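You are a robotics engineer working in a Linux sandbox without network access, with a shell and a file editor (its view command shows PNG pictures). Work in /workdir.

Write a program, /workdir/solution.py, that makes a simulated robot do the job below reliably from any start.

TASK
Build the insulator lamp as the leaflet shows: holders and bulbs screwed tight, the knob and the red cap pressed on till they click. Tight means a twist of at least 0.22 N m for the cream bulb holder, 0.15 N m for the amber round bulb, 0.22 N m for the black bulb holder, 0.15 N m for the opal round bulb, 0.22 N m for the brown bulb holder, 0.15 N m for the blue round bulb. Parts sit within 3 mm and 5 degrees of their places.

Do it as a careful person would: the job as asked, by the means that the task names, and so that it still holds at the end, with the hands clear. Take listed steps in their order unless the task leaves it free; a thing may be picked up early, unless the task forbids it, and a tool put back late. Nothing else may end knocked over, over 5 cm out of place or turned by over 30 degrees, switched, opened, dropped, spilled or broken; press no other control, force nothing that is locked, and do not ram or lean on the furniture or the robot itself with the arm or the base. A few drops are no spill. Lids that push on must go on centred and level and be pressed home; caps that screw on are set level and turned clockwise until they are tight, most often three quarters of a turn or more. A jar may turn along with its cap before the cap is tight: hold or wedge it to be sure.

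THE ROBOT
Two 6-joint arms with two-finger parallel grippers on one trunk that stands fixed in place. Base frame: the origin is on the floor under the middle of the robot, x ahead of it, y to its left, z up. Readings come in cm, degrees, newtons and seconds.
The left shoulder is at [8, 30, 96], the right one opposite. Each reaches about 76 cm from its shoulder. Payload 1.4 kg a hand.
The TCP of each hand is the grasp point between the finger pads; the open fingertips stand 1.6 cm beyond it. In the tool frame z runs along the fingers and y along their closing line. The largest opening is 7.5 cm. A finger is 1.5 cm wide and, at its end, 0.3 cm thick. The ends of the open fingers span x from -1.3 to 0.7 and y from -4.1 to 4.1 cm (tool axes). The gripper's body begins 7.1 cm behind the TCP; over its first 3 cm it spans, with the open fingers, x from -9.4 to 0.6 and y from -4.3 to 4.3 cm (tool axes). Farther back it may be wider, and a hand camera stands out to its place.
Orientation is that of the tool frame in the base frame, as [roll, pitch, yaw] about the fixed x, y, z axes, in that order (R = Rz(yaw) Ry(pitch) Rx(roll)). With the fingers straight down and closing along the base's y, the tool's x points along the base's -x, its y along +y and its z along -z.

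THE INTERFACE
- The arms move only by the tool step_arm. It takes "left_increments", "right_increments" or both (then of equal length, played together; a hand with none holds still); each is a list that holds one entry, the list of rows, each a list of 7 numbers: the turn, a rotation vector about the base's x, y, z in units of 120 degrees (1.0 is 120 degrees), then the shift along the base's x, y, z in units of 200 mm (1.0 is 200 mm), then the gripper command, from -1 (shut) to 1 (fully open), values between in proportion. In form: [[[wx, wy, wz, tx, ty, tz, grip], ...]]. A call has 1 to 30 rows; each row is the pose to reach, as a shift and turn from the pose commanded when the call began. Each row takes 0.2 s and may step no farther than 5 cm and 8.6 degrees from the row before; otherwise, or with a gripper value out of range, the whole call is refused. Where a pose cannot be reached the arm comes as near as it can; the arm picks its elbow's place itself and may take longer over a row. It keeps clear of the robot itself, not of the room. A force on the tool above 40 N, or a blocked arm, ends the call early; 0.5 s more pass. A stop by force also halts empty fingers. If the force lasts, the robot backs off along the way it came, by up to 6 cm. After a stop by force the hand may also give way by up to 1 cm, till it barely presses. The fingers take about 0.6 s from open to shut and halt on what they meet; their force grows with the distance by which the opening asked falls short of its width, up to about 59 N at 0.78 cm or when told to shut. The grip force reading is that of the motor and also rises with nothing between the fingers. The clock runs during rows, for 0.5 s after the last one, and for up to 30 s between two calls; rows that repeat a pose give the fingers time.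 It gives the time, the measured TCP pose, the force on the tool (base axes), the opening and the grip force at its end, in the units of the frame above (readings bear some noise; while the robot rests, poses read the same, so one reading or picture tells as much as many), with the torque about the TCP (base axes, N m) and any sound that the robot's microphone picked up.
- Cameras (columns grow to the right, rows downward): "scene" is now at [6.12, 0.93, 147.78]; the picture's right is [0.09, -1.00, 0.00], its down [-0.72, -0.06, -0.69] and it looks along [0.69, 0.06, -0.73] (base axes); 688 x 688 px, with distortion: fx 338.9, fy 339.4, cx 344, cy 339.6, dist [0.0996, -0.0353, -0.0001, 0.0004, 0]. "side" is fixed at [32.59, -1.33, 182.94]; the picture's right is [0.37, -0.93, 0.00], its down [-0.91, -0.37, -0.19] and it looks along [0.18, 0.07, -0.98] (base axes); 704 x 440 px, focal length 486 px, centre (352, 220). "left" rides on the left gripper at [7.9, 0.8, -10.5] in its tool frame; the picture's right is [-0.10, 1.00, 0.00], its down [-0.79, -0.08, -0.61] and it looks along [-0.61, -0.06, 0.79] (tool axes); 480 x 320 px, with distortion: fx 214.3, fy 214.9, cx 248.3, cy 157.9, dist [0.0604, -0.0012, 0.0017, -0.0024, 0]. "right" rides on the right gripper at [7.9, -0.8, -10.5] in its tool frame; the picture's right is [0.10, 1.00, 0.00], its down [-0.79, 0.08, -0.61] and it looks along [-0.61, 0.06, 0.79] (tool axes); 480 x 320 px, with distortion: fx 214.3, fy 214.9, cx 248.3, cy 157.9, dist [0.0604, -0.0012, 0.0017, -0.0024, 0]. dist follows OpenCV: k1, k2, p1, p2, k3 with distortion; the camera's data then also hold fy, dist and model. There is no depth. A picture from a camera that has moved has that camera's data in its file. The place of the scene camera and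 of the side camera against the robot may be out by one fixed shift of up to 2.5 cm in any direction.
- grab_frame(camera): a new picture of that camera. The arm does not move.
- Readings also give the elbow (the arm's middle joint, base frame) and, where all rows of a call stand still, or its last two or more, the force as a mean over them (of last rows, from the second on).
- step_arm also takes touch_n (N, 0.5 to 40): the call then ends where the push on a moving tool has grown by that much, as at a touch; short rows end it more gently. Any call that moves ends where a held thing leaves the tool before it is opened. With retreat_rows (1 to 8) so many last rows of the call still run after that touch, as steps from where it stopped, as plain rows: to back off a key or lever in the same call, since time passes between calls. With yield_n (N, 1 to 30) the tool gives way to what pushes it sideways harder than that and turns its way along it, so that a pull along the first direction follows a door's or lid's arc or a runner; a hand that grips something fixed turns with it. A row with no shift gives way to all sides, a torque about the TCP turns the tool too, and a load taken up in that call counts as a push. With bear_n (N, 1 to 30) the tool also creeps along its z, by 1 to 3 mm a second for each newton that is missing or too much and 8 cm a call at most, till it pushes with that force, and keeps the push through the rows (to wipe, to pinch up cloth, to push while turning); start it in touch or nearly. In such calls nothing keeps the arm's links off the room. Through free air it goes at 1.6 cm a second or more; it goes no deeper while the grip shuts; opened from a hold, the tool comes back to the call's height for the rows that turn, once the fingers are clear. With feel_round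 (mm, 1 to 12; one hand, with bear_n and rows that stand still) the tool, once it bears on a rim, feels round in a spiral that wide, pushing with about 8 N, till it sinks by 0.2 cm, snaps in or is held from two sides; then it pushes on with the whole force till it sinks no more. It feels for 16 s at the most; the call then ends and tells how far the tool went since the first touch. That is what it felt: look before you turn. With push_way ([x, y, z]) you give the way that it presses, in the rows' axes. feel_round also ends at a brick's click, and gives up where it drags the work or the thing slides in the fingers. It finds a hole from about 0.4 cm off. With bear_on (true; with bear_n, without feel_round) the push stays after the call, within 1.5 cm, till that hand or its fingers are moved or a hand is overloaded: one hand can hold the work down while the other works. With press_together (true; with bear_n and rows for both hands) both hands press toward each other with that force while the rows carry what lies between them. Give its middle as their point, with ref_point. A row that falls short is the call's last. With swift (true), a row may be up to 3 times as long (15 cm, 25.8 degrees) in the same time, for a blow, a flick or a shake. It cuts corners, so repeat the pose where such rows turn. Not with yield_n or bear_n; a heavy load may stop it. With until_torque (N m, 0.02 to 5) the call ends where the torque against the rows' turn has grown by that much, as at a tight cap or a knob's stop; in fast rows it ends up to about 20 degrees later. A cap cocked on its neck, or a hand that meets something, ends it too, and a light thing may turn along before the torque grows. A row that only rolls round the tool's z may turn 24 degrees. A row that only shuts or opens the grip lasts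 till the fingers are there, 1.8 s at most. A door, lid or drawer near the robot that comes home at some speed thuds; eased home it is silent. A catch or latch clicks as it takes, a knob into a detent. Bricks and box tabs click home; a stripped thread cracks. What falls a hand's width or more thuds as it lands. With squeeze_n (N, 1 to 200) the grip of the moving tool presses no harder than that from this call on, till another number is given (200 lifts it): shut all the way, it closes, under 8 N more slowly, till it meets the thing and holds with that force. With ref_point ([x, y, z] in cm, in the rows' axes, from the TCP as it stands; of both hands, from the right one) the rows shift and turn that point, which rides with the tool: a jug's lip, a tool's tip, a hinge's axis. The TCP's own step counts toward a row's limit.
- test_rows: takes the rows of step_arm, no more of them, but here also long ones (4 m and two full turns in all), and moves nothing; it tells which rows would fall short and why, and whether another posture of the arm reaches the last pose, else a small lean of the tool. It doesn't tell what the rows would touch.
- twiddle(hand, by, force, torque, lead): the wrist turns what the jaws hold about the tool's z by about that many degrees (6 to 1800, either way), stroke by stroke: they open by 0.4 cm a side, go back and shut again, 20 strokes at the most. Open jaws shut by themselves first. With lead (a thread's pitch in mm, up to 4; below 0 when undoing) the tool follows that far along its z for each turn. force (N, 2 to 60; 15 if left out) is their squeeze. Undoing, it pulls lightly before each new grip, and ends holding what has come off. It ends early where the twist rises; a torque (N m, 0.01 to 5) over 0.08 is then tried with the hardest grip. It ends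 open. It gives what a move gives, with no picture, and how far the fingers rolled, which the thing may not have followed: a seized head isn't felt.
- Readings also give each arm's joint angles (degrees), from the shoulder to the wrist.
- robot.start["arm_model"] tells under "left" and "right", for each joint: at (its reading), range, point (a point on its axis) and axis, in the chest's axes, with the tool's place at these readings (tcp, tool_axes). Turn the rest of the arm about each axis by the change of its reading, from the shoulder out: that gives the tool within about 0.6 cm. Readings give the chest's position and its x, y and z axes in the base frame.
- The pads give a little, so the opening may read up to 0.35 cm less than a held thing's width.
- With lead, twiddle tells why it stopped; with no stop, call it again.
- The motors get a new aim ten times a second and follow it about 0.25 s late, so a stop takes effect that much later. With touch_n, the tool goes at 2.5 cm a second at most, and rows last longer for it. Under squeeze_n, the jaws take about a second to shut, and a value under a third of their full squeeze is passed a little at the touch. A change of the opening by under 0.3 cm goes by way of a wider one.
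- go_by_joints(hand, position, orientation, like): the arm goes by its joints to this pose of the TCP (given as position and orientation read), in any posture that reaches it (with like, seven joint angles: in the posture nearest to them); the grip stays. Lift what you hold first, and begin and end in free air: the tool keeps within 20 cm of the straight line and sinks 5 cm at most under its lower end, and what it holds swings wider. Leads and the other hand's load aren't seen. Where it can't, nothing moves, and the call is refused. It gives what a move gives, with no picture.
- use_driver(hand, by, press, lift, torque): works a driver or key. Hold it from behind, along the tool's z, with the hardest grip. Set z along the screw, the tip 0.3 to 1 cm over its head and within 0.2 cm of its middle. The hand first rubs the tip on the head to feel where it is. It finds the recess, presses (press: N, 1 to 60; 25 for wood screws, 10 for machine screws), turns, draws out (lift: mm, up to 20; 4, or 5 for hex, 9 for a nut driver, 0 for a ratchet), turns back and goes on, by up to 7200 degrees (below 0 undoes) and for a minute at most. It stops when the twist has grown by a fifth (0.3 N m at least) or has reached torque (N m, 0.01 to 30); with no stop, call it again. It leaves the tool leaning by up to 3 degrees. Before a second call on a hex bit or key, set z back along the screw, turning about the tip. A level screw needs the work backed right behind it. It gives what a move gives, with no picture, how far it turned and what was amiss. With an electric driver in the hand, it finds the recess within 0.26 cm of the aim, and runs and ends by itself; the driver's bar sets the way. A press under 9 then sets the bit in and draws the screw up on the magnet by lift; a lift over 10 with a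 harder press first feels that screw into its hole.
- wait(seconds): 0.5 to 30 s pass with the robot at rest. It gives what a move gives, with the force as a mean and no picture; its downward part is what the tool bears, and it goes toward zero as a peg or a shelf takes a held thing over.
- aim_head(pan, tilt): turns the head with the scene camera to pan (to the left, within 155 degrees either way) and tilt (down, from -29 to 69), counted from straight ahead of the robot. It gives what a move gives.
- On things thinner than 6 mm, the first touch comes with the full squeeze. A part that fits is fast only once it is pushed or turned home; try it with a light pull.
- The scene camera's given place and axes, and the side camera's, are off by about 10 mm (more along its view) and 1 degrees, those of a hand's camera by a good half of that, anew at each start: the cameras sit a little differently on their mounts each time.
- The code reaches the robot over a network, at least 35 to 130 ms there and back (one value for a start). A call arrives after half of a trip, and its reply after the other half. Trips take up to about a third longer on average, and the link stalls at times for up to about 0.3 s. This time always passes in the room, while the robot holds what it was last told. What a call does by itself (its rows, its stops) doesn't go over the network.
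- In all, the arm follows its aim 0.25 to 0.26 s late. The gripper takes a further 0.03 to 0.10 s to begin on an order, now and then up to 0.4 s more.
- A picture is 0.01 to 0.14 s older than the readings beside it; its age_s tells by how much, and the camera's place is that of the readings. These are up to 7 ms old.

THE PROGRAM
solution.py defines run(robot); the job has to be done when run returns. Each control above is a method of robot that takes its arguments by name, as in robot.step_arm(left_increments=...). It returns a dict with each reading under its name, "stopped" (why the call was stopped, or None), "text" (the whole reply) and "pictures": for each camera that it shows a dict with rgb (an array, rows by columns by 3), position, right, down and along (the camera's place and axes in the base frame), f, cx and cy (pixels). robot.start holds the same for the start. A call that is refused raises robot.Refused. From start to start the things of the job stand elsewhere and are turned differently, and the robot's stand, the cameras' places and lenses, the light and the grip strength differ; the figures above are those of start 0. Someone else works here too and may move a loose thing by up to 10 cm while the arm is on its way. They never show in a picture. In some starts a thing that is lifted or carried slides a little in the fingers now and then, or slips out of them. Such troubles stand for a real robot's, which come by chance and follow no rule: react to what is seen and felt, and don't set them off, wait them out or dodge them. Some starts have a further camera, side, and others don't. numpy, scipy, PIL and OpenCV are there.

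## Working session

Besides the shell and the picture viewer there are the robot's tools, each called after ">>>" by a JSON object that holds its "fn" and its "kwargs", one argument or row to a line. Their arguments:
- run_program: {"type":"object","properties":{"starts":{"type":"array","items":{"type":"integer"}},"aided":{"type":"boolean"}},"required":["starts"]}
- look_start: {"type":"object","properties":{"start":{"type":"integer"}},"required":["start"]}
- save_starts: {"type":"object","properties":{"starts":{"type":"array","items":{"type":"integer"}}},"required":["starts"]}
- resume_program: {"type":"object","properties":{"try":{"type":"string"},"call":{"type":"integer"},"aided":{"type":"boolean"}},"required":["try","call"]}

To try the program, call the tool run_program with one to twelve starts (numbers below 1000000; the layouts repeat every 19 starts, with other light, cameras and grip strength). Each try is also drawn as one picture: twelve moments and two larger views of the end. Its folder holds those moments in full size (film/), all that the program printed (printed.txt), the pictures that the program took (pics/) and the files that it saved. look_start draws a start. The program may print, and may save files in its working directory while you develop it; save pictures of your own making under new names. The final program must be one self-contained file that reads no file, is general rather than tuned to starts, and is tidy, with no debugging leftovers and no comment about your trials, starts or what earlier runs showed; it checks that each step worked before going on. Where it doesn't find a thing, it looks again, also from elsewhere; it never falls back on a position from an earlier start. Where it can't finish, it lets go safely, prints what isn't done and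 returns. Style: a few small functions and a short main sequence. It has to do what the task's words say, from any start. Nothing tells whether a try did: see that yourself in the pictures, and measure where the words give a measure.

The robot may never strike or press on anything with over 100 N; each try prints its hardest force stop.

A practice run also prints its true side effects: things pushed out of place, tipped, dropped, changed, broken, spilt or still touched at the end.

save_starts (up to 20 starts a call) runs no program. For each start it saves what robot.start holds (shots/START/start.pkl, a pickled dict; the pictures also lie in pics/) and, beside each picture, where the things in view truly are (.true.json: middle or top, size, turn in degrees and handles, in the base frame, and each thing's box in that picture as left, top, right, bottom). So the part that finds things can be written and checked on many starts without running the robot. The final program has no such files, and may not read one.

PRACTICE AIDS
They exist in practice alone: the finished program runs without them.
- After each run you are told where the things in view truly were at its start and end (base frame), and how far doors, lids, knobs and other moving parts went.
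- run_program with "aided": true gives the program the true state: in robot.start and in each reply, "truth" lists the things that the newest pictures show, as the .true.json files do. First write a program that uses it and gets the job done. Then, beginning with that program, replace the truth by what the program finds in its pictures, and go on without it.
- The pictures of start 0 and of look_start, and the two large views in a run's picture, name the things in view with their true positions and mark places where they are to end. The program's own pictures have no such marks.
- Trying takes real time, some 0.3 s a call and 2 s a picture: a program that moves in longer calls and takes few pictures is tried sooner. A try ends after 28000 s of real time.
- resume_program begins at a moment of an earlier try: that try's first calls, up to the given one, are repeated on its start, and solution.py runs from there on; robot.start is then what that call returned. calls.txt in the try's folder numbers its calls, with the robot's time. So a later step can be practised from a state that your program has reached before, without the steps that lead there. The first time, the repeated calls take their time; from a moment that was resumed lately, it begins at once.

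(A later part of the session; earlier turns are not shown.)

>>> {"fn": "run_program", "kwargs": {
  "starts": [152,154,160,161,162,164,165,166,168,169,159,155],
  "aided": true
}}

```text
start 152: the program ran to its end; ended at 1941 s after 1204 calls; force stops 0; side effects: none; picture: runs/022_start152/film.png
truly, at the start (base frame, cm): oak lamp base middle [63.0, 10.0, 81.5], turned -90.0 degrees; brass cup middle [51.0, 30.6, 74.6], turned -140.0 degrees; brown insulator middle [67.3, 35.2, 75.8], turned 162.0 degrees; brass cup middle [69.5, 43.8, 74.6], turned -47.0 degrees; white insulator middle [49.6, 38.3, 75.8], turned -20.0 degrees; steel collar middle [58.7, 31.6, 74.7], turned -174.0 degrees; green insulator middle [44.6, 18.4, 75.8], turned 46.0 degrees; brass cup middle [52.2, 8.2, 74.6], turned 177.0 degrees; copper sleeve middle [43.1, -0.6, 75.4], turned 101.0 degrees; white insulator middle [59.0, 40.6, 75.8], turned -106.0 degrees; cream bulb holder middle [42.8, -25.1, 76.5], turned 86.0 degrees; amber round bulb middle [55.9, -28.5, 77.8], turned -86.0 degrees; black bulb holder middle [43.1, 4.6, 76.5], turned 96.0 degrees; opal round bulb middle [50.8, 0.9, 77.8], turned -87.0 degrees; brown bulb holder middle [51.2, -18.1, 76.5], turned -125.0 degrees; blue round bulb middle [75.2, -10.2, 77.8], turned -70.0 degrees
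truly, at the end (base frame, cm): oak lamp base middle [63.0, 10.0, 81.5], turned -90.0 degrees; brass cup middle [64.4, 20.2, 78.8], turned -160.0 degrees; brown insulator middle [64.5, 20.1, 81.2], turned 149.0 degrees; brass cup middle [64.3, 10.0, 78.8], turned -73.0 degrees; white insulator middle [64.5, 10.0, 81.2], turned -50.0 degrees; steel collar middle [64.4, 9.9, 83.7], turned 167.0 degrees; green insulator middle [64.4, 9.9, 86.2], turned 42.0 degrees; brass cup middle [64.4, -0.2, 78.8], turned 150.0 degrees; copper sleeve middle [64.3, -0.3, 80.8], turned 57.0 degrees; white insulator middle [64.3, -0.2, 84.0], turned -146.0 degrees; cream bulb holder middle [64.4, 20.2, 85.5], turned 91.0 degrees; amber round bulb middle [64.4, 20.2, 89.0], turned 103.0 degrees; black bulb holder middle [64.4, 10.0, 90.5], turned 81.0 degrees; opal round bulb middle [64.4, 10.0, 94.0], turned -158.0 degrees; brown bulb holder middle [64.4, -0.2, 88.3], turned -142.0 degrees; blue round bulb middle [64.4, -0.2, 91.8], turned 128.0 degrees
Trouble: the opal bulb is not where it was
Trouble: the opal bulb is not where it was
Trouble: the brown holder does not show in the fingers

start 154: the program ran to its end; ended at 1699 s after 1061 calls; force stops 0; side effects: none; picture: runs/022_start154/film.png
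truly, at the start (base frame, cm): oak lamp base middle [56.2, 10.8, 81.5], turned -94.0 degrees; brass cup middle [61.3, 32.7, 74.6], turned -15.0 degrees; brown insulator middle [37.2, 42.6, 75.8], turned -173.0 degrees; brass cup middle [40.9, 20.0, 74.6], turned 71.0 degrees; white insulator middle [53.4, 46.5, 75.8], turned -121.0 degrees; steel collar middle [30.9, -5.7, 74.7], turned 142.0 degrees; green insulator middle [35.0, 27.4, 75.8], turned -112.0 degrees; brass cup middle [39.4, 12.6, 74.6], turned 12.0 degrees; copper sleeve middle [41.1, 26.5, 75.4], turned -37.0 degrees; white insulator middle [50.1, 35.7, 75.8], turned 174.0 degrees; cream bulb holder middle [41.2, -21.1, 76.5], turned -88.0 degrees; amber round bulb middle [34.0, -25.0, 77.8], turned 27.0 degrees; black bulb holder middle [38.5, -5.6, 76.5], turned -7.0 degrees; opal round bulb middle [45.6, -11.5, 77.8], turned 148.0 degrees; brown bulb holder middle [51.2, -37.4, 76.5], turned -121.0 degrees; blue round bulb middle [67.4, -11.7, 77.8], turned 153.0 degrees
truly, at the end (base frame, cm): oak lamp base middle [56.2, 10.8, 81.5], turned -94.0 degrees; brass cup middle [56.9, 0.5, 78.8], turned -62.0 degrees; brown insulator middle [58.3, 20.9, 81.2], turned 159.0 degrees; brass cup middle [57.7, 10.8, 78.8], turned 10.0 degrees; white insulator middle [56.9, 0.5, 84.0], turned -165.0 degrees; steel collar middle [57.6, 10.8, 83.7], turned 173.0 degrees; green insulator middle [57.5, 10.7, 86.2], turned -76.0 degrees; brass cup middle [58.4, 20.9, 78.8], turned 31.0 degrees; copper sleeve middle [56.9, 0.5, 80.8], turned -55.0 degrees; white insulator middle [57.6, 10.7, 81.2], turned 155.0 degrees; cream bulb holder middle [58.4, 20.9, 85.5], turned -80.0 degrees; amber round bulb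 middle [58.4, 20.9, 89.0], turned -83.0 degrees; black bulb holder middle [57.6, 10.7, 90.5], turned -6.0 degrees; opal round bulb middle [57.6, 10.7, 94.0], turned 14.0 degrees; brown bulb holder middle [56.9, 0.6, 88.3], turned -101.0 degrees; blue round bulb middle [56.9, 0.6, 91.8], turned 1.0 degrees

start 160: the program ran to its end; ended at 1836 s after 1168 calls; force stops 0; side effects: none; picture: runs/022_start160/film.png
truly, at the start (base frame, cm): oak lamp base middle [58.0, 15.0, 81.5], turned -90.0 degrees; brass cup middle [46.4, 48.5, 74.6], turned -119.0 degrees; brown insulator middle [43.8, 29.7, 75.8], turned -152.0 degrees; brass cup middle [43.0, 13.3, 74.6], turned -68.0 degrees; white insulator middle [53.7, 38.4, 75.8], turned -148.0 degrees; steel collar middle [36.4, 18.6, 74.7], turned -176.0 degrees; green insulator middle [69.3, 16.7, 75.8], turned 111.0 degrees; brass cup middle [69.1, 37.4, 74.6], turned 79.0 degrees; copper sleeve middle [47.5, -1.0, 75.4], turned -60.0 degrees; white insulator middle [65.5, 49.2, 75.8], turned 137.0 degrees; cream bulb holder middle [49.3, -14.3, 76.5], turned 9.0 degrees; amber round bulb middle [67.9, -7.1, 77.8], turned 87.0 degrees; black bulb holder middle [40.7, -12.7, 76.5], turned -167.0 degrees; opal round bulb middle [63.2, -29.5, 77.8], turned -108.0 degrees; brown bulb holder middle [45.4, 5.6, 76.5], turned 59.0 degrees; blue round bulb middle [37.6, -25.2, 77.8], turned 162.0 degrees
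truly, at the end (base frame, cm): oak lamp base middle [58.0, 15.0, 81.5], turned -90.0 degrees; brass cup middle [59.4, 15.0, 78.8], turned 170.0 degrees; brown insulator middle [59.5, 25.1, 81.2], turned -156.0 degrees; brass cup middle [59.3, 25.2, 78.8], turned -51.0 degrees; white insulator middle [59.4, 15.0, 81.2], turned -173.0 degrees; steel collar middle [59.4, 15.1, 83.7], turned -171.0 degrees; green insulator middle [59.4, 15.1, 86.2], turned 127.0 degrees; brass cup middle [59.4, 4.8, 78.8], turned 79.0 degrees; copper sleeve middle [59.4, 4.8, 80.8], turned -31.0 degrees; white insulator middle [59.3, 4.9, 84.0], turned 91.0 degrees; cream bulb holder middle [59.4, 25.2, 85.5], turned 28.0 degrees; amber round bulb middle [59.4, 25.2, 89.0], turned -45.0 degrees; black bulb holder middle [59.4, 15.0, 90.5], turned -162.0 degrees; opal round bulb middle [59.4, 15.0, 94.0], turned 128.0 degrees; brown bulb holder middle [59.3, 4.8, 88.3], turned 55.0 degrees; blue round bulb middle [59.3, 4.8, 91.8], turned 47.0 degrees
Trouble: the white insulator slipped out of the fingers

start 161: the program ran to its end; ended at 1860 s after 1069 calls; force stops 0; side effects: none; picture: runs/022_start161/film.png
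truly, at the start (base frame, cm): oak lamp base middle [43.0, 0.0, 81.5], turned -90.0 degrees; brass cup middle [26.2, 29.4, 74.6], turned -162.0 degrees; brown insulator middle [31.2, 9.5, 75.8], turned 100.0 degrees; brass cup middle [26.0, 39.9, 74.6], turned -65.0 degrees; white insulator middle [20.6, -2.1, 75.8], turned -2.0 degrees; steel collar middle [54.6, -9.8, 74.7], turned 168.0 degrees; green insulator middle [31.1, 18.9, 75.8], turned -120.0 degrees; brass cup middle [38.5, 32.7, 74.6], turned -94.0 degrees; copper sleeve middle [21.8, -12.5, 75.4], turned 154.0 degrees; white insulator middle [45.4, 21.2, 75.8], turned 164.0 degrees; cream bulb holder middle [30.0, -8.3, 76.5], turned 11.0 degrees; amber round bulb middle [61.9, -31.5, 77.8], turned 128.0 degrees; black bulb holder middle [31.1, -20.5, 76.5], turned 0.0 degrees; opal round bulb middle [43.9, -46.4, 77.8], turned -15.0 degrees; brown bulb holder middle [23.7, -19.8, 76.5], turned 105.0 degrees; blue round bulb middle [29.4, -27.6, 77.8], turned -89.0 degrees
truly, at the end (base frame, cm): oak lamp base middle [43.0, 0.0, 81.5], turned -90.0 degrees; brass cup middle [44.5, -10.2, 78.8], turned -128.0 degrees; brown insulator middle [44.5, 10.2, 81.2], turned 119.0 degrees; brass cup middle [44.5, 0.0, 78.8], turned 102.0 degrees; white insulator middle [44.4, -10.3, 84.0], turned -97.0 degrees; steel collar middle [44.4, 0.0, 83.7], turned 170.0 degrees; green insulator middle [44.4, 0.0, 86.2], turned -99.0 degrees; brass cup middle [44.4, 10.1, 78.8], turned -125.0 degrees; copper sleeve middle [44.5, -10.2, 80.8], turned 14.0 degrees; white insulator middle [44.4, -0.1, 81.2], turned 140.0 degrees; cream bulb holder middle [44.4, 10.2, 85.5], turned 18.0 degrees; amber round bulb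 middle [44.4, 10.2, 89.0], turned 8.0 degrees; black bulb holder middle [44.4, 0.0, 90.5], turned -2.0 degrees; opal round bulb middle [44.4, 0.0, 94.0], turned -163.0 degrees; brown bulb holder middle [44.4, -10.2, 88.3], turned 169.0 degrees; blue round bulb middle [44.4, -10.2, 91.8], turned 66.0 degrees
Trouble: the brass cup is not between the fingers

start 162: the program ran to its end; ended at 1875 s after 1025 calls; force stops 0; side effects: none; picture: runs/022_start162/film.png
truly, at the start (base frame, cm): oak lamp base middle [41.0, 18.0, 81.5], turned -87.0 degrees; brass cup middle [21.6, 27.2, 74.6], turned -46.0 degrees; brown insulator middle [51.6, 49.1, 75.8], turned -103.0 degrees; brass cup middle [24.7, 16.9, 74.6], turned 62.0 degrees; white insulator middle [46.1, 42.1, 75.8], turned 84.0 degrees; steel collar middle [31.0, 38.0, 74.7], turned 58.0 degrees; green insulator middle [54.5, 16.0, 75.8], turned 74.0 degrees; brass cup middle [25.2, 51.5, 74.6], turned 41.0 degrees; copper sleeve middle [31.2, 7.2, 75.4], turned 177.0 degrees; white insulator middle [42.4, 51.3, 75.8], turned 170.0 degrees; cream bulb holder middle [23.5, -15.1, 76.5], turned 33.0 degrees; amber round bulb middle [63.6, -11.3, 77.8], turned -33.0 degrees; black bulb holder middle [33.0, -4.6, 76.5], turned 41.0 degrees; opal round bulb middle [38.2, -22.7, 77.8], turned -93.0 degrees; brown bulb holder middle [26.4, -22.1, 76.5], turned -176.0 degrees; blue round bulb middle [54.1, -3.5, 77.8], turned -79.0 degrees
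truly, at the end (base frame, cm): oak lamp base middle [40.9, 17.6, 81.5], turned -87.0 degrees; brass cup middle [42.8, 7.4, 78.8], turned 97.0 degrees; brown insulator middle [41.9, 27.8, 81.2], turned -130.0 degrees; brass cup middle [42.3, 17.6, 78.8], turned -1.0 degrees; white insulator middle [42.3, 17.6, 81.2], turned 52.0 degrees; steel collar middle [42.2, 17.7, 83.7], turned 9.0 degrees; green insulator middle [42.2, 17.5, 86.2], turned 119.0 degrees; brass cup middle [41.8, 27.7, 78.8], turned -12.0 degrees; copper sleeve middle [42.8, 7.5, 80.8], turned -163.0 degrees; white insulator middle [42.7, 7.3, 84.0], turned 108.0 degrees; cream bulb holder middle [41.8, 27.8, 85.5], turned 137.0 degrees; amber round bulb middle [41.8, 27.8, 89.0], turned -167.0 degrees; black bulb holder middle [42.3, 17.6, 90.5], turned 47.0 degrees; opal round bulb middle [42.3, 17.6, 94.0], turned 140.0 degrees; brown bulb holder middle [42.7, 7.4, 88.3], turned -148.0 degrees; blue round bulb middle [42.7, 7.4, 91.8], turned 137.0 degrees
Trouble: stopped in row 2 (left hand): the arm was blocked (forearm on something outside); the commanded pose is now the measured one

start 164: the program ran to its end; ended at 2146 s after 1315 calls; force stops 0; side effects: none; picture: runs/022_start164/film.png
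truly, at the start (base frame, cm): oak lamp base middle [53.4, 4.8, 81.5], turned -91.0 degrees; brass cup middle [41.3, 19.4, 74.6], turned -83.0 degrees; brown insulator middle [44.7, 30.7, 75.8], turned -1.0 degrees; brass cup middle [50.5, 39.5, 74.6], turned 122.0 degrees; white insulator middle [62.2, 42.4, 75.8], turned -74.0 degrees; steel collar middle [63.5, 2.2, 74.7], turned 17.0 degrees; green insulator middle [35.3, 43.2, 75.8], turned -47.0 degrees; brass cup middle [53.6, 27.3, 74.6], turned -100.0 degrees; copper sleeve middle [34.3, 1.9, 75.4], turned 152.0 degrees; white insulator middle [60.4, 33.6, 75.8], turned 171.0 degrees; cream bulb holder middle [34.1, -16.3, 76.5], turned -153.0 degrees; amber round bulb middle [45.7, -19.9, 77.8], turned -11.0 degrees; black bulb holder middle [38.6, -26.7, 76.5], turned 88.0 degrees; opal round bulb middle [33.2, -35.3, 77.8], turned -179.0 degrees; brown bulb holder middle [41.1, -0.9, 76.5], turned 171.0 degrees; blue round bulb middle [66.9, -12.9, 77.8], turned -82.0 degrees
truly, at the end (base frame, cm): oak lamp base middle [50.6, 7.2, 81.5], turned -88.0 degrees; brass cup middle [51.6, 17.4, 78.8], turned -80.0 degrees; brown insulator middle [51.5, 17.3, 81.2], turned -20.0 degrees; brass cup middle [52.0, 7.2, 78.8], turned 70.0 degrees; white insulator middle [52.0, 7.1, 81.2], turned -108.0 degrees; steel collar middle [52.0, 7.3, 83.7], turned 6.0 degrees; green insulator middle [52.1, 7.2, 86.2], turned -97.0 degrees; brass cup middle [52.5, -2.9, 78.8], turned -76.0 degrees; copper sleeve middle [52.4, -3.1, 80.8], turned 135.0 degrees; white insulator middle [52.4, -3.1, 84.0], turned -177.0 degrees; cream bulb holder middle [51.5, 17.4, 85.5], turned -132.0 degrees; amber round bulb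 middle [51.5, 17.4, 89.0], turned -144.0 degrees; black bulb holder middle [52.0, 7.2, 90.5], turned 149.0 degrees; opal round bulb middle [52.0, 7.2, 94.0], turned 134.0 degrees; brown bulb holder middle [52.4, -3.0, 88.3], turned 149.0 degrees; blue round bulb middle [52.4, -3.0, 91.8], turned 129.0 degrees
Trouble: the base did not get to its place
Trouble: the base did not get to its place
Trouble: the base did not get to its place
Trouble: the base did not get to its place
Trouble: the base did not get to its place
Trouble: the base did not get to its place
Trouble: the base did not get to its place
Trouble: the base did not get to its place
Trouble: the brass cup is not between the fingers
Trouble: the base is not where it was

start 165: the program ran to its end; ended at 2041 s after 1259 calls; force stops 0; side effects: none; picture: runs/022_start165/film.png
truly, at the start (base frame, cm): oak lamp base middle [58.0, 5.0, 81.5], turned -90.0 degrees; brass cup middle [58.0, 25.0, 74.6], turned -78.0 degrees; brown insulator middle [42.7, 27.6, 75.8], turned -116.0 degrees; brass cup middle [53.9, 42.9, 74.6], turned -115.0 degrees; white insulator middle [51.0, 29.2, 75.8], turned -98.0 degrees; steel collar middle [42.6, 4.0, 74.7], turned 1.0 degrees; green insulator middle [42.7, 18.2, 75.8], turned 143.0 degrees; brass cup middle [38.3, 35.3, 74.6], turned 166.0 degrees; copper sleeve middle [40.3, -5.7, 75.4], turned -138.0 degrees; white insulator middle [58.4, 32.4, 75.8], turned 115.0 degrees; cream bulb holder middle [43.5, -11.6, 76.5], turned -168.0 degrees; amber round bulb middle [46.6, -31.8, 77.8], turned -50.0 degrees; black bulb holder middle [72.6, -0.8, 76.5], turned -137.0 degrees; opal round bulb middle [73.8, -17.1, 77.8], turned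 81.0 degrees; brown bulb holder middle [39.0, -36.4, 76.5], turned 38.0 degrees; blue round bulb middle [48.3, -23.2, 77.8], turned 5.0 degrees
truly, at the end (base frame, cm): oak lamp base middle [50.9, 9.4, 81.5], turned -86.0 degrees; brass cup middle [53.0, -0.7, 78.8], turned -46.0 degrees; brown insulator middle [51.7, 19.6, 81.2], turned -96.0 degrees; brass cup middle [51.7, 19.6, 78.8], turned -143.0 degrees; white insulator middle [53.0, -0.8, 84.0], turned -82.0 degrees; steel collar middle [52.3, 9.5, 83.7], turned -28.0 degrees; green insulator middle [52.3, 9.4, 86.2], turned 117.0 degrees; brass cup middle [52.3, 9.6, 78.8], turned 176.0 degrees; copper sleeve middle [53.0, -0.7, 80.8], turned -137.0 degrees; white insulator middle [52.2, 9.6, 81.2], turned 90.0 degrees; cream bulb holder middle [51.6, 19.7, 85.5], turned -160.0 degrees; amber round bulb middle [51.6, 19.7, 89.0], turned -163.0 degrees; black bulb holder middle [52.3, 9.5, 90.5], turned -176.0 degrees; opal round bulb middle [52.3, 9.5, 94.0], turned -56.0 degrees; brown bulb holder middle [52.9, -0.7, 88.3], turned 61.0 degrees; blue round bulb middle [52.9, -0.7, 91.8], turned -135.0 degrees
Trouble: the base did not get to its place
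Trouble: the base did not get to its place
Trouble: the base did not get to its place
Trouble: the base did not get to its place
Trouble: the base did not get to its place
Trouble: the base did not get to its place
Trouble: the base did not get to its place
Trouble: the base did not get to its place

start 166: the program ran to its end; ended at 1833 s after 1100 calls; force stops 0; side effects: none; picture: runs/022_start166/film.png
truly, at the start (base frame, cm): oak lamp base middle [55.1, -5.8, 81.5], turned -91.0 degrees; brass cup middle [64.7, 28.5, 74.6], turned 156.0 degrees; brown insulator middle [34.7, 35.1, 75.8], turned 59.0 degrees; brass cup middle [36.8, 11.7, 74.6], turned 90.0 degrees; white insulator middle [55.0, 23.5, 75.8], turned 29.0 degrees; steel collar middle [36.6, -5.8, 74.7], turned 22.0 degrees; green insulator middle [38.5, 4.1, 75.8], turned -99.0 degrees; brass cup middle [43.6, -27.6, 74.6], turned -83.0 degrees; copper sleeve middle [44.4, 20.4, 75.4], turned -119.0 degrees; white insulator middle [61.0, 16.4, 75.8], turned -2.0 degrees; cream bulb holder middle [61.3, -50.7, 76.5], turned -25.0 degrees; amber round bulb middle [43.1, -44.3, 77.8], turned -18.0 degrees; black bulb holder middle [69.7, -34.8, 76.5], turned -78.0 degrees; opal round bulb middle [35.7, -47.0, 77.8], turned 18.0 degrees; brown bulb holder middle [38.7, -14.6, 76.5], turned -28.0 degrees; blue round bulb middle [52.7, -52.7, 77.8], turned 45.0 degrees
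truly, at the end (base frame, cm): oak lamp base middle [55.1, -5.8, 81.5], turned -91.0 degrees; brass cup middle [56.6, -5.9, 78.8], turned 124.0 degrees; brown insulator middle [56.8, 4.3, 81.2], turned -60.0 degrees; brass cup middle [56.8, 4.4, 78.8], turned 92.0 degrees; white insulator middle [56.6, -5.9, 81.2], turned 0.0 degrees; steel collar middle [56.6, -5.8, 83.7], turned 8.0 degrees; green insulator middle [56.6, -5.9, 86.2], turned -121.0 degrees; brass cup middle [56.4, -15.9, 78.8], turned -46.0 degrees; copper sleeve middle [56.4, -16.0, 80.8], turned -152.0 degrees; white insulator middle [56.4, -15.9, 84.0], turned -31.0 degrees; cream bulb holder middle [56.7, 4.4, 85.5], turned 61.0 degrees; amber round bulb middle [56.7, 4.4, 89.0], turned -64.0 degrees; black bulb holder middle [56.5, -5.8, 90.5], turned -70.0 degrees; opal round bulb middle [56.5, -5.8, 94.0], turned -125.0 degrees; brown bulb holder middle [56.4, -16.0, 88.3], turned -69.0 degrees; blue round bulb middle [56.4, -16.0, 91.8], turned -81.0 degrees
Trouble: the red cap is not between the fingers
Trouble: the brown insulator slipped out of the fingers

start 168: the program ran to its end; ended at 1836 s after 1123 calls; force stops 0; side effects: none; picture: runs/022_start168/film.png
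truly, at the start (base frame, cm): oak lamp base middle [52.8, -1.0, 81.5], turned -87.0 degrees; brass cup middle [46.2, 27.7, 74.6], turned 178.0 degrees; brown insulator middle [37.5, 11.0, 75.8], turned -30.0 degrees; brass cup middle [33.4, 33.6, 74.6], turned -26.0 degrees; white insulator middle [43.7, 20.9, 75.8], turned 107.0 degrees; steel collar middle [35.1, 24.9, 74.7], turned 62.0 degrees; green insulator middle [68.3, 33.1, 75.8], turned 86.0 degrees; brass cup middle [54.5, 29.5, 74.6], turned 0.0 degrees; copper sleeve middle [40.0, -2.4, 75.4], turned -104.0 degrees; white insulator middle [61.1, 21.9, 75.8], turned -133.0 degrees; cream bulb holder middle [45.1, -28.6, 76.5], turned -2.0 degrees; amber round bulb middle [65.7, -47.5, 77.8], turned -7.0 degrees; black bulb holder middle [35.2, -35.4, 76.5], turned -134.0 degrees; opal round bulb middle [33.4, -18.1, 77.8], turned -15.0 degrees; brown bulb holder middle [41.2, -18.8, 76.5], turned 133.0 degrees; blue round bulb middle [42.1, -43.4, 77.8], turned -134.0 degrees
truly, at the end (base frame, cm): oak lamp base middle [52.7, -1.0, 81.5], turned -87.0 degrees; brass cup middle [54.2, -1.0, 78.8], turned -164.0 degrees; brown insulator middle [53.6, 9.3, 81.2], turned -112.0 degrees; brass cup middle [54.6, -11.2, 78.8], turned -132.0 degrees; white insulator middle [54.2, -1.0, 81.2], turned 88.0 degrees; steel collar middle [54.1, -0.9, 83.7], turned 36.0 degrees; green insulator middle [54.1, -1.0, 86.2], turned 51.0 degrees; brass cup middle [53.6, 9.2, 78.8], turned -25.0 degrees; copper sleeve middle [54.6, -11.2, 80.8], turned -118.0 degrees; white insulator middle [54.7, -11.1, 84.0], turned -157.0 degrees; cream bulb holder middle [53.6, 9.3, 85.5], turned 16.0 degrees; amber round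 bulb middle [53.6, 9.3, 89.0], turned -93.0 degrees; black bulb holder middle [54.1, -0.9, 90.5], turned -172.0 degrees; opal round bulb middle [54.1, -0.9, 94.0], turned -153.0 degrees; brown bulb holder middle [54.7, -11.1, 88.3], turned 44.0 degrees; blue round bulb middle [54.7, -11.1, 91.8], turned 101.0 degrees
Trouble: the brass cup slipped out of the fingers
Trouble: the brown insulator slipped out of the fingers

start 169: the program ran to its end; ended at 1699 s after 1018 calls; force stops 0; side effects: none; picture: runs/022_start169/film.png
truly, at the start (base frame, cm): oak lamp base middle [51.3, 12.7, 81.5], turned -88.0 degrees; brass cup middle [37.5, 28.6, 74.6], turned 172.0 degrees; brown insulator middle [37.7, 43.2, 75.8], turned 106.0 degrees; brass cup middle [28.8, 33.0, 74.6], turned 94.0 degrees; white insulator middle [47.0, 33.3, 75.8], turned -25.0 degrees; steel collar middle [31.2, -15.6, 74.7], turned 165.0 degrees; green insulator middle [40.3, 15.1, 75.8], turned -137.0 degrees; brass cup middle [31.5, 21.0, 74.6], turned 37.0 degrees; copper sleeve middle [33.0, 10.1, 75.4], turned 125.0 degrees; white insulator middle [52.4, 45.2, 75.8], turned -91.0 degrees; cream bulb holder middle [38.1, -24.3, 76.5], turned -103.0 degrees; amber round bulb middle [29.5, -25.7, 77.8], turned -175.0 degrees; black bulb holder middle [45.3, -38.8, 76.5], turned 179.0 degrees; opal round bulb middle [50.8, -26.6, 77.8], turned 135.0 degrees; brown bulb holder middle [23.9, -5.2, 76.5], turned 97.0 degrees; blue round bulb middle [58.2, -11.6, 77.8], turned 108.0 degrees
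truly, at the end (base frame, cm): oak lamp base middle [51.2, 12.7, 81.5], turned -88.0 degrees; brass cup middle [52.3, 23.0, 78.8], turned 165.0 degrees; brown insulator middle [52.3, 22.9, 81.2], turned 76.0 degrees; brass cup middle [53.0, 2.5, 78.8], turned 130.0 degrees; white insulator middle [53.0, 2.5, 84.0], turned -48.0 degrees; steel collar middle [52.6, 12.9, 83.7], turned -132.0 degrees; green insulator middle [52.6, 12.8, 86.2], turned -134.0 degrees; brass cup middle [52.7, 12.8, 78.8], turned 21.0 degrees; copper sleeve middle [52.9, 2.7, 80.8], turned 145.0 degrees; white insulator middle [52.7, 12.7, 81.2], turned -129.0 degrees; cream bulb holder middle [52.3, 23.0, 85.5], turned -65.0 degrees; amber round bulb middle [52.3, 23.0, 89.0], turned 77.0 degrees; black bulb holder middle [52.6, 12.8, 90.5], turned -148.0 degrees; opal round bulb middle [52.6, 12.8, 94.0], turned 15.0 degrees; brown bulb holder middle [52.9, 2.6, 88.3], turned -147.0 degrees; blue round bulb middle [52.9, 2.6, 91.8], turned -38.0 degrees

start 159: the program ran to its end; ended at 1444 s after 509 calls; force stops 0; side effects: none; picture: runs/022_start159/film.png
truly, at the start (base frame, cm): oak lamp base middle [51.2, -5.5, 81.5], turned -95.0 degrees; brass cup middle [32.2, 23.1, 74.6], turned 83.0 degrees; brown insulator middle [44.0, 19.7, 75.8], turned -59.0 degrees; brass cup middle [32.0, 6.4, 74.6], turned -131.0 degrees; white insulator middle [60.8, 18.5, 75.8], turned 70.0 degrees; steel collar middle [38.7, 8.2, 74.7], turned 26.0 degrees; green insulator middle [38.2, -1.0, 75.8], turned -174.0 degrees; brass cup middle [36.1, -13.4, 74.6], turned 121.0 degrees; copper sleeve middle [61.6, 0.9, 75.4], turned -140.0 degrees; white insulator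 middle [47.5, 30.2, 75.8], turned -107.0 degrees; cream bulb holder middle [36.5, -36.8, 76.5], turned -39.0 degrees; amber round bulb middle [47.2, -34.8, 77.8], turned 14.0 degrees; black bulb holder middle [42.9, -45.9, 76.5], turned 105.0 degrees; opal round bulb middle [66.8, -23.8, 77.8], turned -75.0 degrees; brown bulb holder middle [38.2, -28.7, 76.5], turned 44.0 degrees; blue round bulb middle [64.5, -48.0, 77.8], turned 5.0 degrees
truly, at the end (base frame, cm): oak lamp base middle [51.2, -5.5, 81.5], turned -95.0 degrees; brass cup middle [51.8, -15.8, 78.8], turned 29.0 degrees; brown insulator middle [53.5, 4.4, 81.2], turned -73.0 degrees; brass cup middle [53.5, 4.6, 78.8], turned -103.0 degrees; white insulator middle [60.8, 18.5, 75.8], turned 70.0 degrees; steel collar middle [38.7, 8.2, 74.7], turned 26.0 degrees; green insulator middle [38.2, -1.0, 75.8], turned -174.0 degrees; brass cup middle [52.6, -5.6, 78.8], turned 134.0 degrees; copper sleeve middle [59.3, 1.6, 75.1], turned -95.0 degrees; white insulator middle [52.7, -5.7, 81.2], turned -143.0 degrees; cream bulb holder middle [36.5, -36.8, 76.5], turned -39.0 degrees; amber round bulb middle [47.2, -34.8, 77.8], turned 14.0 degrees; black bulb holder middle [42.9, -45.9, 76.5], turned 105.0 degrees; opal round bulb middle [66.8, -23.8, 77.8], turned -75.0 degrees; brown bulb holder middle [38.2, -28.7, 76.5], turned 44.0 degrees; blue round bulb middle [64.5, -48.0, 77.8], turned 5.0 degrees
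Trouble: the copper sleeve slipped out of the fingers
Trouble: the brass cup slipped out of the fingers
Trouble: the brass cup is not between the fingers
Trouble: no hand can fetch the copper sleeve
Trouble: the copper sleeve is nowhere to be seen
Trouble: the copper sleeve is nowhere to be seen
Trouble: the copper sleeve is nowhere to be seen
Trouble: the copper sleeve is nowhere to be seen
Trouble: the copper sleeve is nowhere to be seen
Trouble: the copper sleeve is nowhere to be seen
Trouble: the copper sleeve is nowhere to be seen
FAILED 7

start 155: the program ran to its end; ended at 1671 s after 1018 calls; force stops 0; side effects: none; picture: runs/022_start155/film.png
truly, at the start (base frame, cm): oak lamp base middle [48.0, 10.0, 81.5], turned -90.0 degrees; brass cup middle [36.7, 40.9, 74.6], turned -57.0 degrees; brown insulator middle [44.8, 50.0, 75.8], turned 163.0 degrees; brass cup middle [57.6, 39.5, 74.6], turned 5.0 degrees; white insulator middle [46.7, 32.7, 75.8], turned 121.0 degrees; steel collar middle [59.2, 10.9, 74.7], turned 36.0 degrees; green insulator middle [32.1, 13.6, 75.8], turned 8.0 degrees; brass cup middle [37.1, 31.0, 74.6], turned -118.0 degrees; copper sleeve middle [37.7, 11.5, 75.4], turned 170.0 degrees; white insulator middle [57.0, 30.1, 75.8], turned -67.0 degrees; cream bulb holder middle [31.1, 6.4, 76.5], turned -146.0 degrees; amber round bulb middle [31.7, -25.1, 77.8], turned -35.0 degrees; black bulb holder middle [40.5, -21.9, 76.5], turned 111.0 degrees; opal round bulb middle [58.6, -32.6, 77.8], turned -133.0 degrees; brown bulb holder middle [31.3, -33.5, 76.5], turned 3.0 degrees; blue round bulb middle [32.6, -2.8, 77.8], turned -32.0 degrees
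truly, at the end (base frame, cm): oak lamp base middle [48.0, 10.0, 81.5], turned -90.0 degrees; brass cup middle [49.4, 20.3, 78.8], turned -89.0 degrees; brown insulator middle [49.4, 20.1, 81.2], turned 70.0 degrees; brass cup middle [49.4, 10.0, 78.8], turned -33.0 degrees; white insulator middle [49.5, 10.0, 81.2], turned 89.0 degrees; steel collar middle [49.4, 9.9, 83.7], turned 89.0 degrees; green insulator middle [49.5, 10.0, 86.2], turned 35.0 degrees; brass cup middle [49.4, -0.3, 78.8], turned 164.0 degrees; white insulator middle [49.5, -0.2, 84.0], turned -107.0 degrees; cream bulb holder middle [49.4, 20.2, 85.5], turned -121.0 degrees; amber round bulb middle [49.4, 20.2, 89.0], turned -144.0 degrees; black bulb holder middle [49.4, 10.0, 90.5], turned 114.0 degrees; opal round bulb middle [49.4, 10.0, 94.0], turned 94.0 degrees; brown bulb holder middle [49.4, -0.2, 88.3], turned -31.0 degrees; blue round bulb middle [49.4, -0.2, 91.8], turned 155.0 degrees; black dimmer knob middle [44.2, 4.8, 79.3], turned 121.0 degrees
Trouble: the brown insulator is not between the fingers
```

```bash
cd /workdir; grep -n "SHIFT\|base now\|TROUBLE\|shift?" runs/022_start165/dbg.txt | cut -c1-200; echo; grep -n "SHIFT\|base now\|TROUBLE\|shift?" runs/022_start164/dbg.txt | cut -c1-200;  echo; grep -n "SHIFT\|base now\|TROUBLE\|shift?" runs/022_start162/dbg.txt | cut -c1-200
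```

```text
38:  shift? None inf
61:  shift? None inf
81:  shift? None inf
100:  shift? None inf
122:  shift? None inf
144:  shift? [-4.95  4.95  0.  ] 7.00660570146169
145:SHIFT [-4.95  4.95  0.  ] [ 0.   -0.   -0.26] left cost 0.17 tilt 50 yaw -25 4.295996498310335 [57.98  4.96 74.  ]
159:   base now [53.16  9.5  74.  ] [-0.   -0.    5.06] err[ 0.06  0.1  -4.97] tilt 0 z 74.0 base err[0.06 0.1 ]
171:SHIFT [ 5.04 -4.51  0.  ] [-0.   -0.    4.79] left cost 0.20 tilt 35 yaw -25 4.433867331559201 [52.95  9.47 74.  ]
182:   base now [52.4   9.62 74.  ] [-0.   -0.    4.08] err[ 0.    0.02 -4.97] tilt 0 z 74.0 base err[0.   0.02]
183:TROUBLE the base did not get to its place 
184:SHIFT [ 5.57 -4.67  0.  ] [-0.   -0.    4.07] left cost 0.19 tilt 35 yaw -21 4.433867331559201 [52.41  9.63 74.  ]
195:   base now [51.94  9.32 74.  ] [-0.   -0.    6.43] err[ 0.04  0.02 -4.97] tilt 0 z 74.0 base err[0.04 0.02]
196:TROUBLE the base did not get to its place 
197:SHIFT [ 6.04 -4.36  0.  ] [-0.   -0.    6.43] left cost 0.17 tilt 35 yaw -24 4.433867331559201 [51.94  9.32 74.  ]
209:   base now [51.85  9.04 74.  ] [-0.   -0.    5.56] err[-0.05  0.04 -4.97] tilt 0 z 74.0 base err[-0.05  0.04]
210:TROUBLE the base did not get to its place 
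211:SHIFT [ 6.13 -4.08  0.  ] [-0.   -0.    5.56] left cost 0.17 tilt 35 yaw -24 4.433867331559201 [51.86  9.04 74.  ]
223:   base now [51.6   9.05 74.  ] [-0.  -0.   5.3] err[-0.    0.05 -4.97] tilt 0 z 74.0 base err[-0.    0.05]
224:TROUBLE the base did not get to its place 
225:SHIFT [ 6.38 -4.1   0.  ] [-0.  -0.   5.3] left cost 0.17 tilt 35 yaw -25 4.433867331559201 [51.6   9.06 74.  ]
236:   base now [51.54  9.11 74.  ] [-0.   -0.    4.55] err[ 0.04  0.01 -4.97] tilt 0 z 74.0 base err[0.04 0.01]
237:TROUBLE the base did not get to its place 
238:SHIFT [ 6.44 -4.16  0.  ] [-0.   -0.    4.53] left cost 0.17 tilt 35 yaw -25 4.433867331559201 [51.54  9.12 74.  ]
250:   base now [51.46  9.2  74.  ] [-0.   -0.    3.75] err[-0.04 -0.   -4.97] tilt 0 z 74.0 base err[-0.04 -0.  ]
251:TROUBLE the base did not get to its place 
252:SHIFT [ 6.52 -4.24  0.  ] [-0.   -0.    3.75] left cost 0.17 tilt 35 yaw -26 4.433867331559201 [51.46  9.2  74.  ]
263:   base now [51.24  9.34 74.  ] [-0.  -0.   3.5] err[ 0.04  0.04 -4.97] tilt 0 z 74.0 base err[0.04 0.04]
264:TROUBLE the base did not get to its place 
265:SHIFT [ 6.74 -4.38  0.  ] [-0.   -0.    3.49] left cost 0.17 tilt 35 yaw -27 4.433867331559201 [51.25  9.34 74.  ]
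277:   base now [50.93  9.42 74.  ] [-0.   -0.    2.98] err[ 0.03  0.02 -4.97] tilt 0 z 74.0 base err[0.03 0.02]
278:TROUBLE the base did not get to its place 

44:  shift? None inf
67:  shift? None inf
87:  shift? None inf
106:  shift? [-2.    3.46  0.  ] 5.705615441693655
107:SHIFT [-2.    3.46  0.  ] [-0.   -0.   -1.06] left cost 0.32 tilt 35 yaw -26 4.433867331559201 [53.48  4.98 74.  ]
118:   base now [51.18  7.88 74.  ] [-0.    0.    3.44] err[-0.02  0.28 -4.97] tilt 0 z 74.0 base err[-0.02  0.28]
129:SHIFT [ 2.36 -2.8   0.  ] [-0.    0.    3.35] left cost 0.17 tilt 35 yaw -27 4.433867331559201 [51.12  7.77 74.  ]
141:   base now [50.57  7.44 74.  ] [0.   0.   0.68] err[-0.03  0.24 -4.97] tilt 0 z 74.0 base err[-0.03  0.24]
142:TROUBLE the base did not get to its place 
143:SHIFT [ 2.91 -2.48  0.  ] [0.   0.   0.67] left cost 0.17 tilt 35 yaw -24 4.433867331559201 [50.57  7.46 74.  ]
154:   base now [50.37  7.13 74.  ] [0.   0.   0.58] err[-0.13  0.23 -4.97] tilt 0 z 74.0 base err[-0.13  0.23]
155:TROUBLE the base did not get to its place 
156:SHIFT [ 3.11 -2.16  0.  ] [0.   0.   0.58] left cost 0.17 tilt 35 yaw -24 4.433867331559201 [50.38  7.13 74.  ]
167:   base now [50.64  7.25 74.  ] [0.   0.   1.95] err[-0.16  0.25 -4.97] tilt 0 z 74.0 base err[-0.16  0.25]
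168:TROUBLE the base did not get to its place 
169:SHIFT [ 2.84 -2.28  0.  ] [0.   0.   1.95] left cost 0.18 tilt 35 yaw -28 4.433867331559201 [50.65  7.26 74.  ]
180:   base now [50.01  7.08 74.  ] [ 0.    0.   -0.85] err[-0.09  0.28 -4.97] tilt 0 z 74.0 base err[-0.09  0.28]
181:TROUBLE the base did not get to its place 
182:SHIFT [ 3.47 -2.11  0.  ] [ 0.    0.   -0.86] left cost 0.16 tilt 35 yaw -26 4.433867331559201 [50.02  7.09 74.  ]
193:   base now [50.28  7.22 74.  ] [0.   0.   0.71] err[-0.12  0.22 -4.97] tilt 0 z 74.0 base err[-0.12  0.22]
194:TROUBLE the base did not get to its place 
195:SHIFT [ 3.2  -2.25  0.  ] [0.   0.   0.74] left cost 0.17 tilt 35 yaw -24 4.433867331559201 [50.29  7.23 74.  ]
208:   base now [50.3   7.28 74.  ] [0.   0.   1.22] err[-0.1   0.28 -4.97] tilt 0 z 74.0 base err[-0.1   0.28]
209:TROUBLE the base did not get to its place 
210:SHIFT [ 3.18 -2.31  0.  ] [0.   0.   1.22] left cost 0.17 tilt 35 yaw -29 4.433867331559201 [50.3   7.28 74.  ]
222:   base now [50.06  7.25 74.  ] [0.   0.   0.06] err[-0.14  0.25 -4.97] tilt 0 z 74.0 base err[-0.14  0.25]
223:TROUBLE the base did not get to its place 
224:SHIFT [ 3.42 -2.28  0.  ] [0.   0.   0.06] left cost 0.17 tilt 35 yaw -25 4.433867331559201 [50.06  7.25 74.  ]
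236:   base now [50.44  7.42 74.  ] [0.   0.   1.94] err[-0.16  0.22 -4.97] tilt 0 z 74.0 base err[-0.16  0.22]
237:TROUBLE the base did not get to its place 
260:TROUBLE the brass cup is not between the fingers 
272:TROUBLE the base is not where it was 

41:  shift? [ 1.04 -3.86  0.  ] 5.673481472024696
42:SHIFT [ 1.04 -3.86  0.  ] [0.   0.   2.95] left cost 0.17 tilt 5 yaw -17 7.513625846641277 [40.95 17.92 74.  ]
53:   base now [42.26 14.64 74.  ] [ 0.    0.   -2.45] err[-0.04 -0.16 -4.97] tilt 0 z 74.0 base err[-0.04 -0.16]
62:TROUBLE stopped in row 2 (left hand): the arm was blocked (forearm on something outside); the commanded pose is now the measured one 
95:SHIFT [-1.31  3.13  0.  ] [ 0.   0.  -2.4] left cost 0.12 tilt 35 yaw -22 4.433867331559201 [42.26 14.79 74.  ]
125:   base now [40.98 17.42 74.  ] [-0.   -0.    2.13] err[ 0.08 -0.18 -4.97] tilt 0 z 74.0 base err[ 0.08 -0.18]
```

```bash
cd /workdir; awk '/SHIFT/{n++} n==2' runs/022_start165/dbg.txt | grep -v "found\|unsure" | cut -c1-220 | head -40
```

```text
SHIFT [ 5.04 -4.51  0.  ] [-0.   -0.    4.79] left cost 0.20 tilt 35 yaw -25 4.433867331559201 [52.95  9.47 74.  ]
   drag 0.00 [0. 0.] 4 [-2.31  0.08] [ 0.08 -0.01  0.04] [-0.08 -0.18 -0.  ] #216 t403 F[-3.2  0.4 -3.5] T[-0.08 -0.34  0.08] w0.92 g52.0
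   drag 0.10 [-0.19  0.02] 7 [-2.72  0.45] [ 0.07 -0.22  0.15] [ 0.28  0.67 -0.1 ] #217 t404 F[ 0.1  0.4 -6.6] T[-0.02 -0.18 -0.03] w0.92 g52.4
   drag 0.21 [ 0.93 -0.6 ] 8 [-6.05  0.9 ] [ 0.1  -0.36  0.13] [ 0.58  1.74 -0.41] #218 t404 F[-7.4  2.3 -8.8] T[ 0.02 -0.25  0.05] w0.94 g52.1
   drag 0.21 [ 3.28 -2.02] 11 [-13.33   1.09] [ 0.16 -0.42  0.25] [ 0.35  1.62 -0.52] #219 t405 F[ -4.5   2.7 -13. ] T[ 0.05  0.24 -0.03] w0.92 g51.7
   drag 0.21 [ 5.49 -3.31] 13 [-18.13   1.27] [ 0.17 -0.45  0.32] [ 0.63  2.05 -0.56] #220 t406 F[ -3.3   3.4 -18.9] T[ 0.02 -0.05  0.03] w0.92 g52.2
   drag 0.21 [ 7.67 -4.51] 16 [-23.9    1.65] [-0.11 -0.42  0.37] [ 0.85  2.93 -0.87] #221 t407 F[ -4.5   2.4 -20.6] T[ 0.08 -0.26 -0.02] w0.92 g51.9
   drag 0.21 [10.55 -5.81] 16 [-29.56   1.45] [-0.37 -0.46  0.43] [ 1.06  3.38 -1.06] #222 t408 F[  1.9  -1.4 -22.5] T[ 0.22 -0.02  0.05] w0.92 g51.8
   drag 0.21 [14.09 -7.  ] 16 [-35.33   1.07] [-0.29 -0.47  0.34] [ 1.66  3.99 -1.4 ] #223 t409 F[ -5.5   1.9 -23.2] T[-0.03 -0.16  0.03] w0.92 g52.1
   drag 0.21 [17.41 -8.15] 16 [-41.3    0.91] [-0.31 -0.45  0.44] [ 1.82  4.13 -1.44] #224 t410 F[ -2.2   1.2 -23.2] T[ 0.01 -0.17 -0.04] w0.92 g52.1
   drag 0.21 [20.78 -9.36] 16 [-46.7    0.77] [-0.36 -0.39  0.79] [ 2.19  4.52 -1.43] #225 t410 F[  3.   -1.7 -23.7] T[ 0.11 -0.1   0.  ] w0.92 g52.0
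   base now [52.4   9.62 74.  ] [-0.   -0.    4.08] err[ 0.    0.02 -4.97] tilt 0 z 74.0 base err[0.   0.02]
TROUBLE the base did not get to its place 
```

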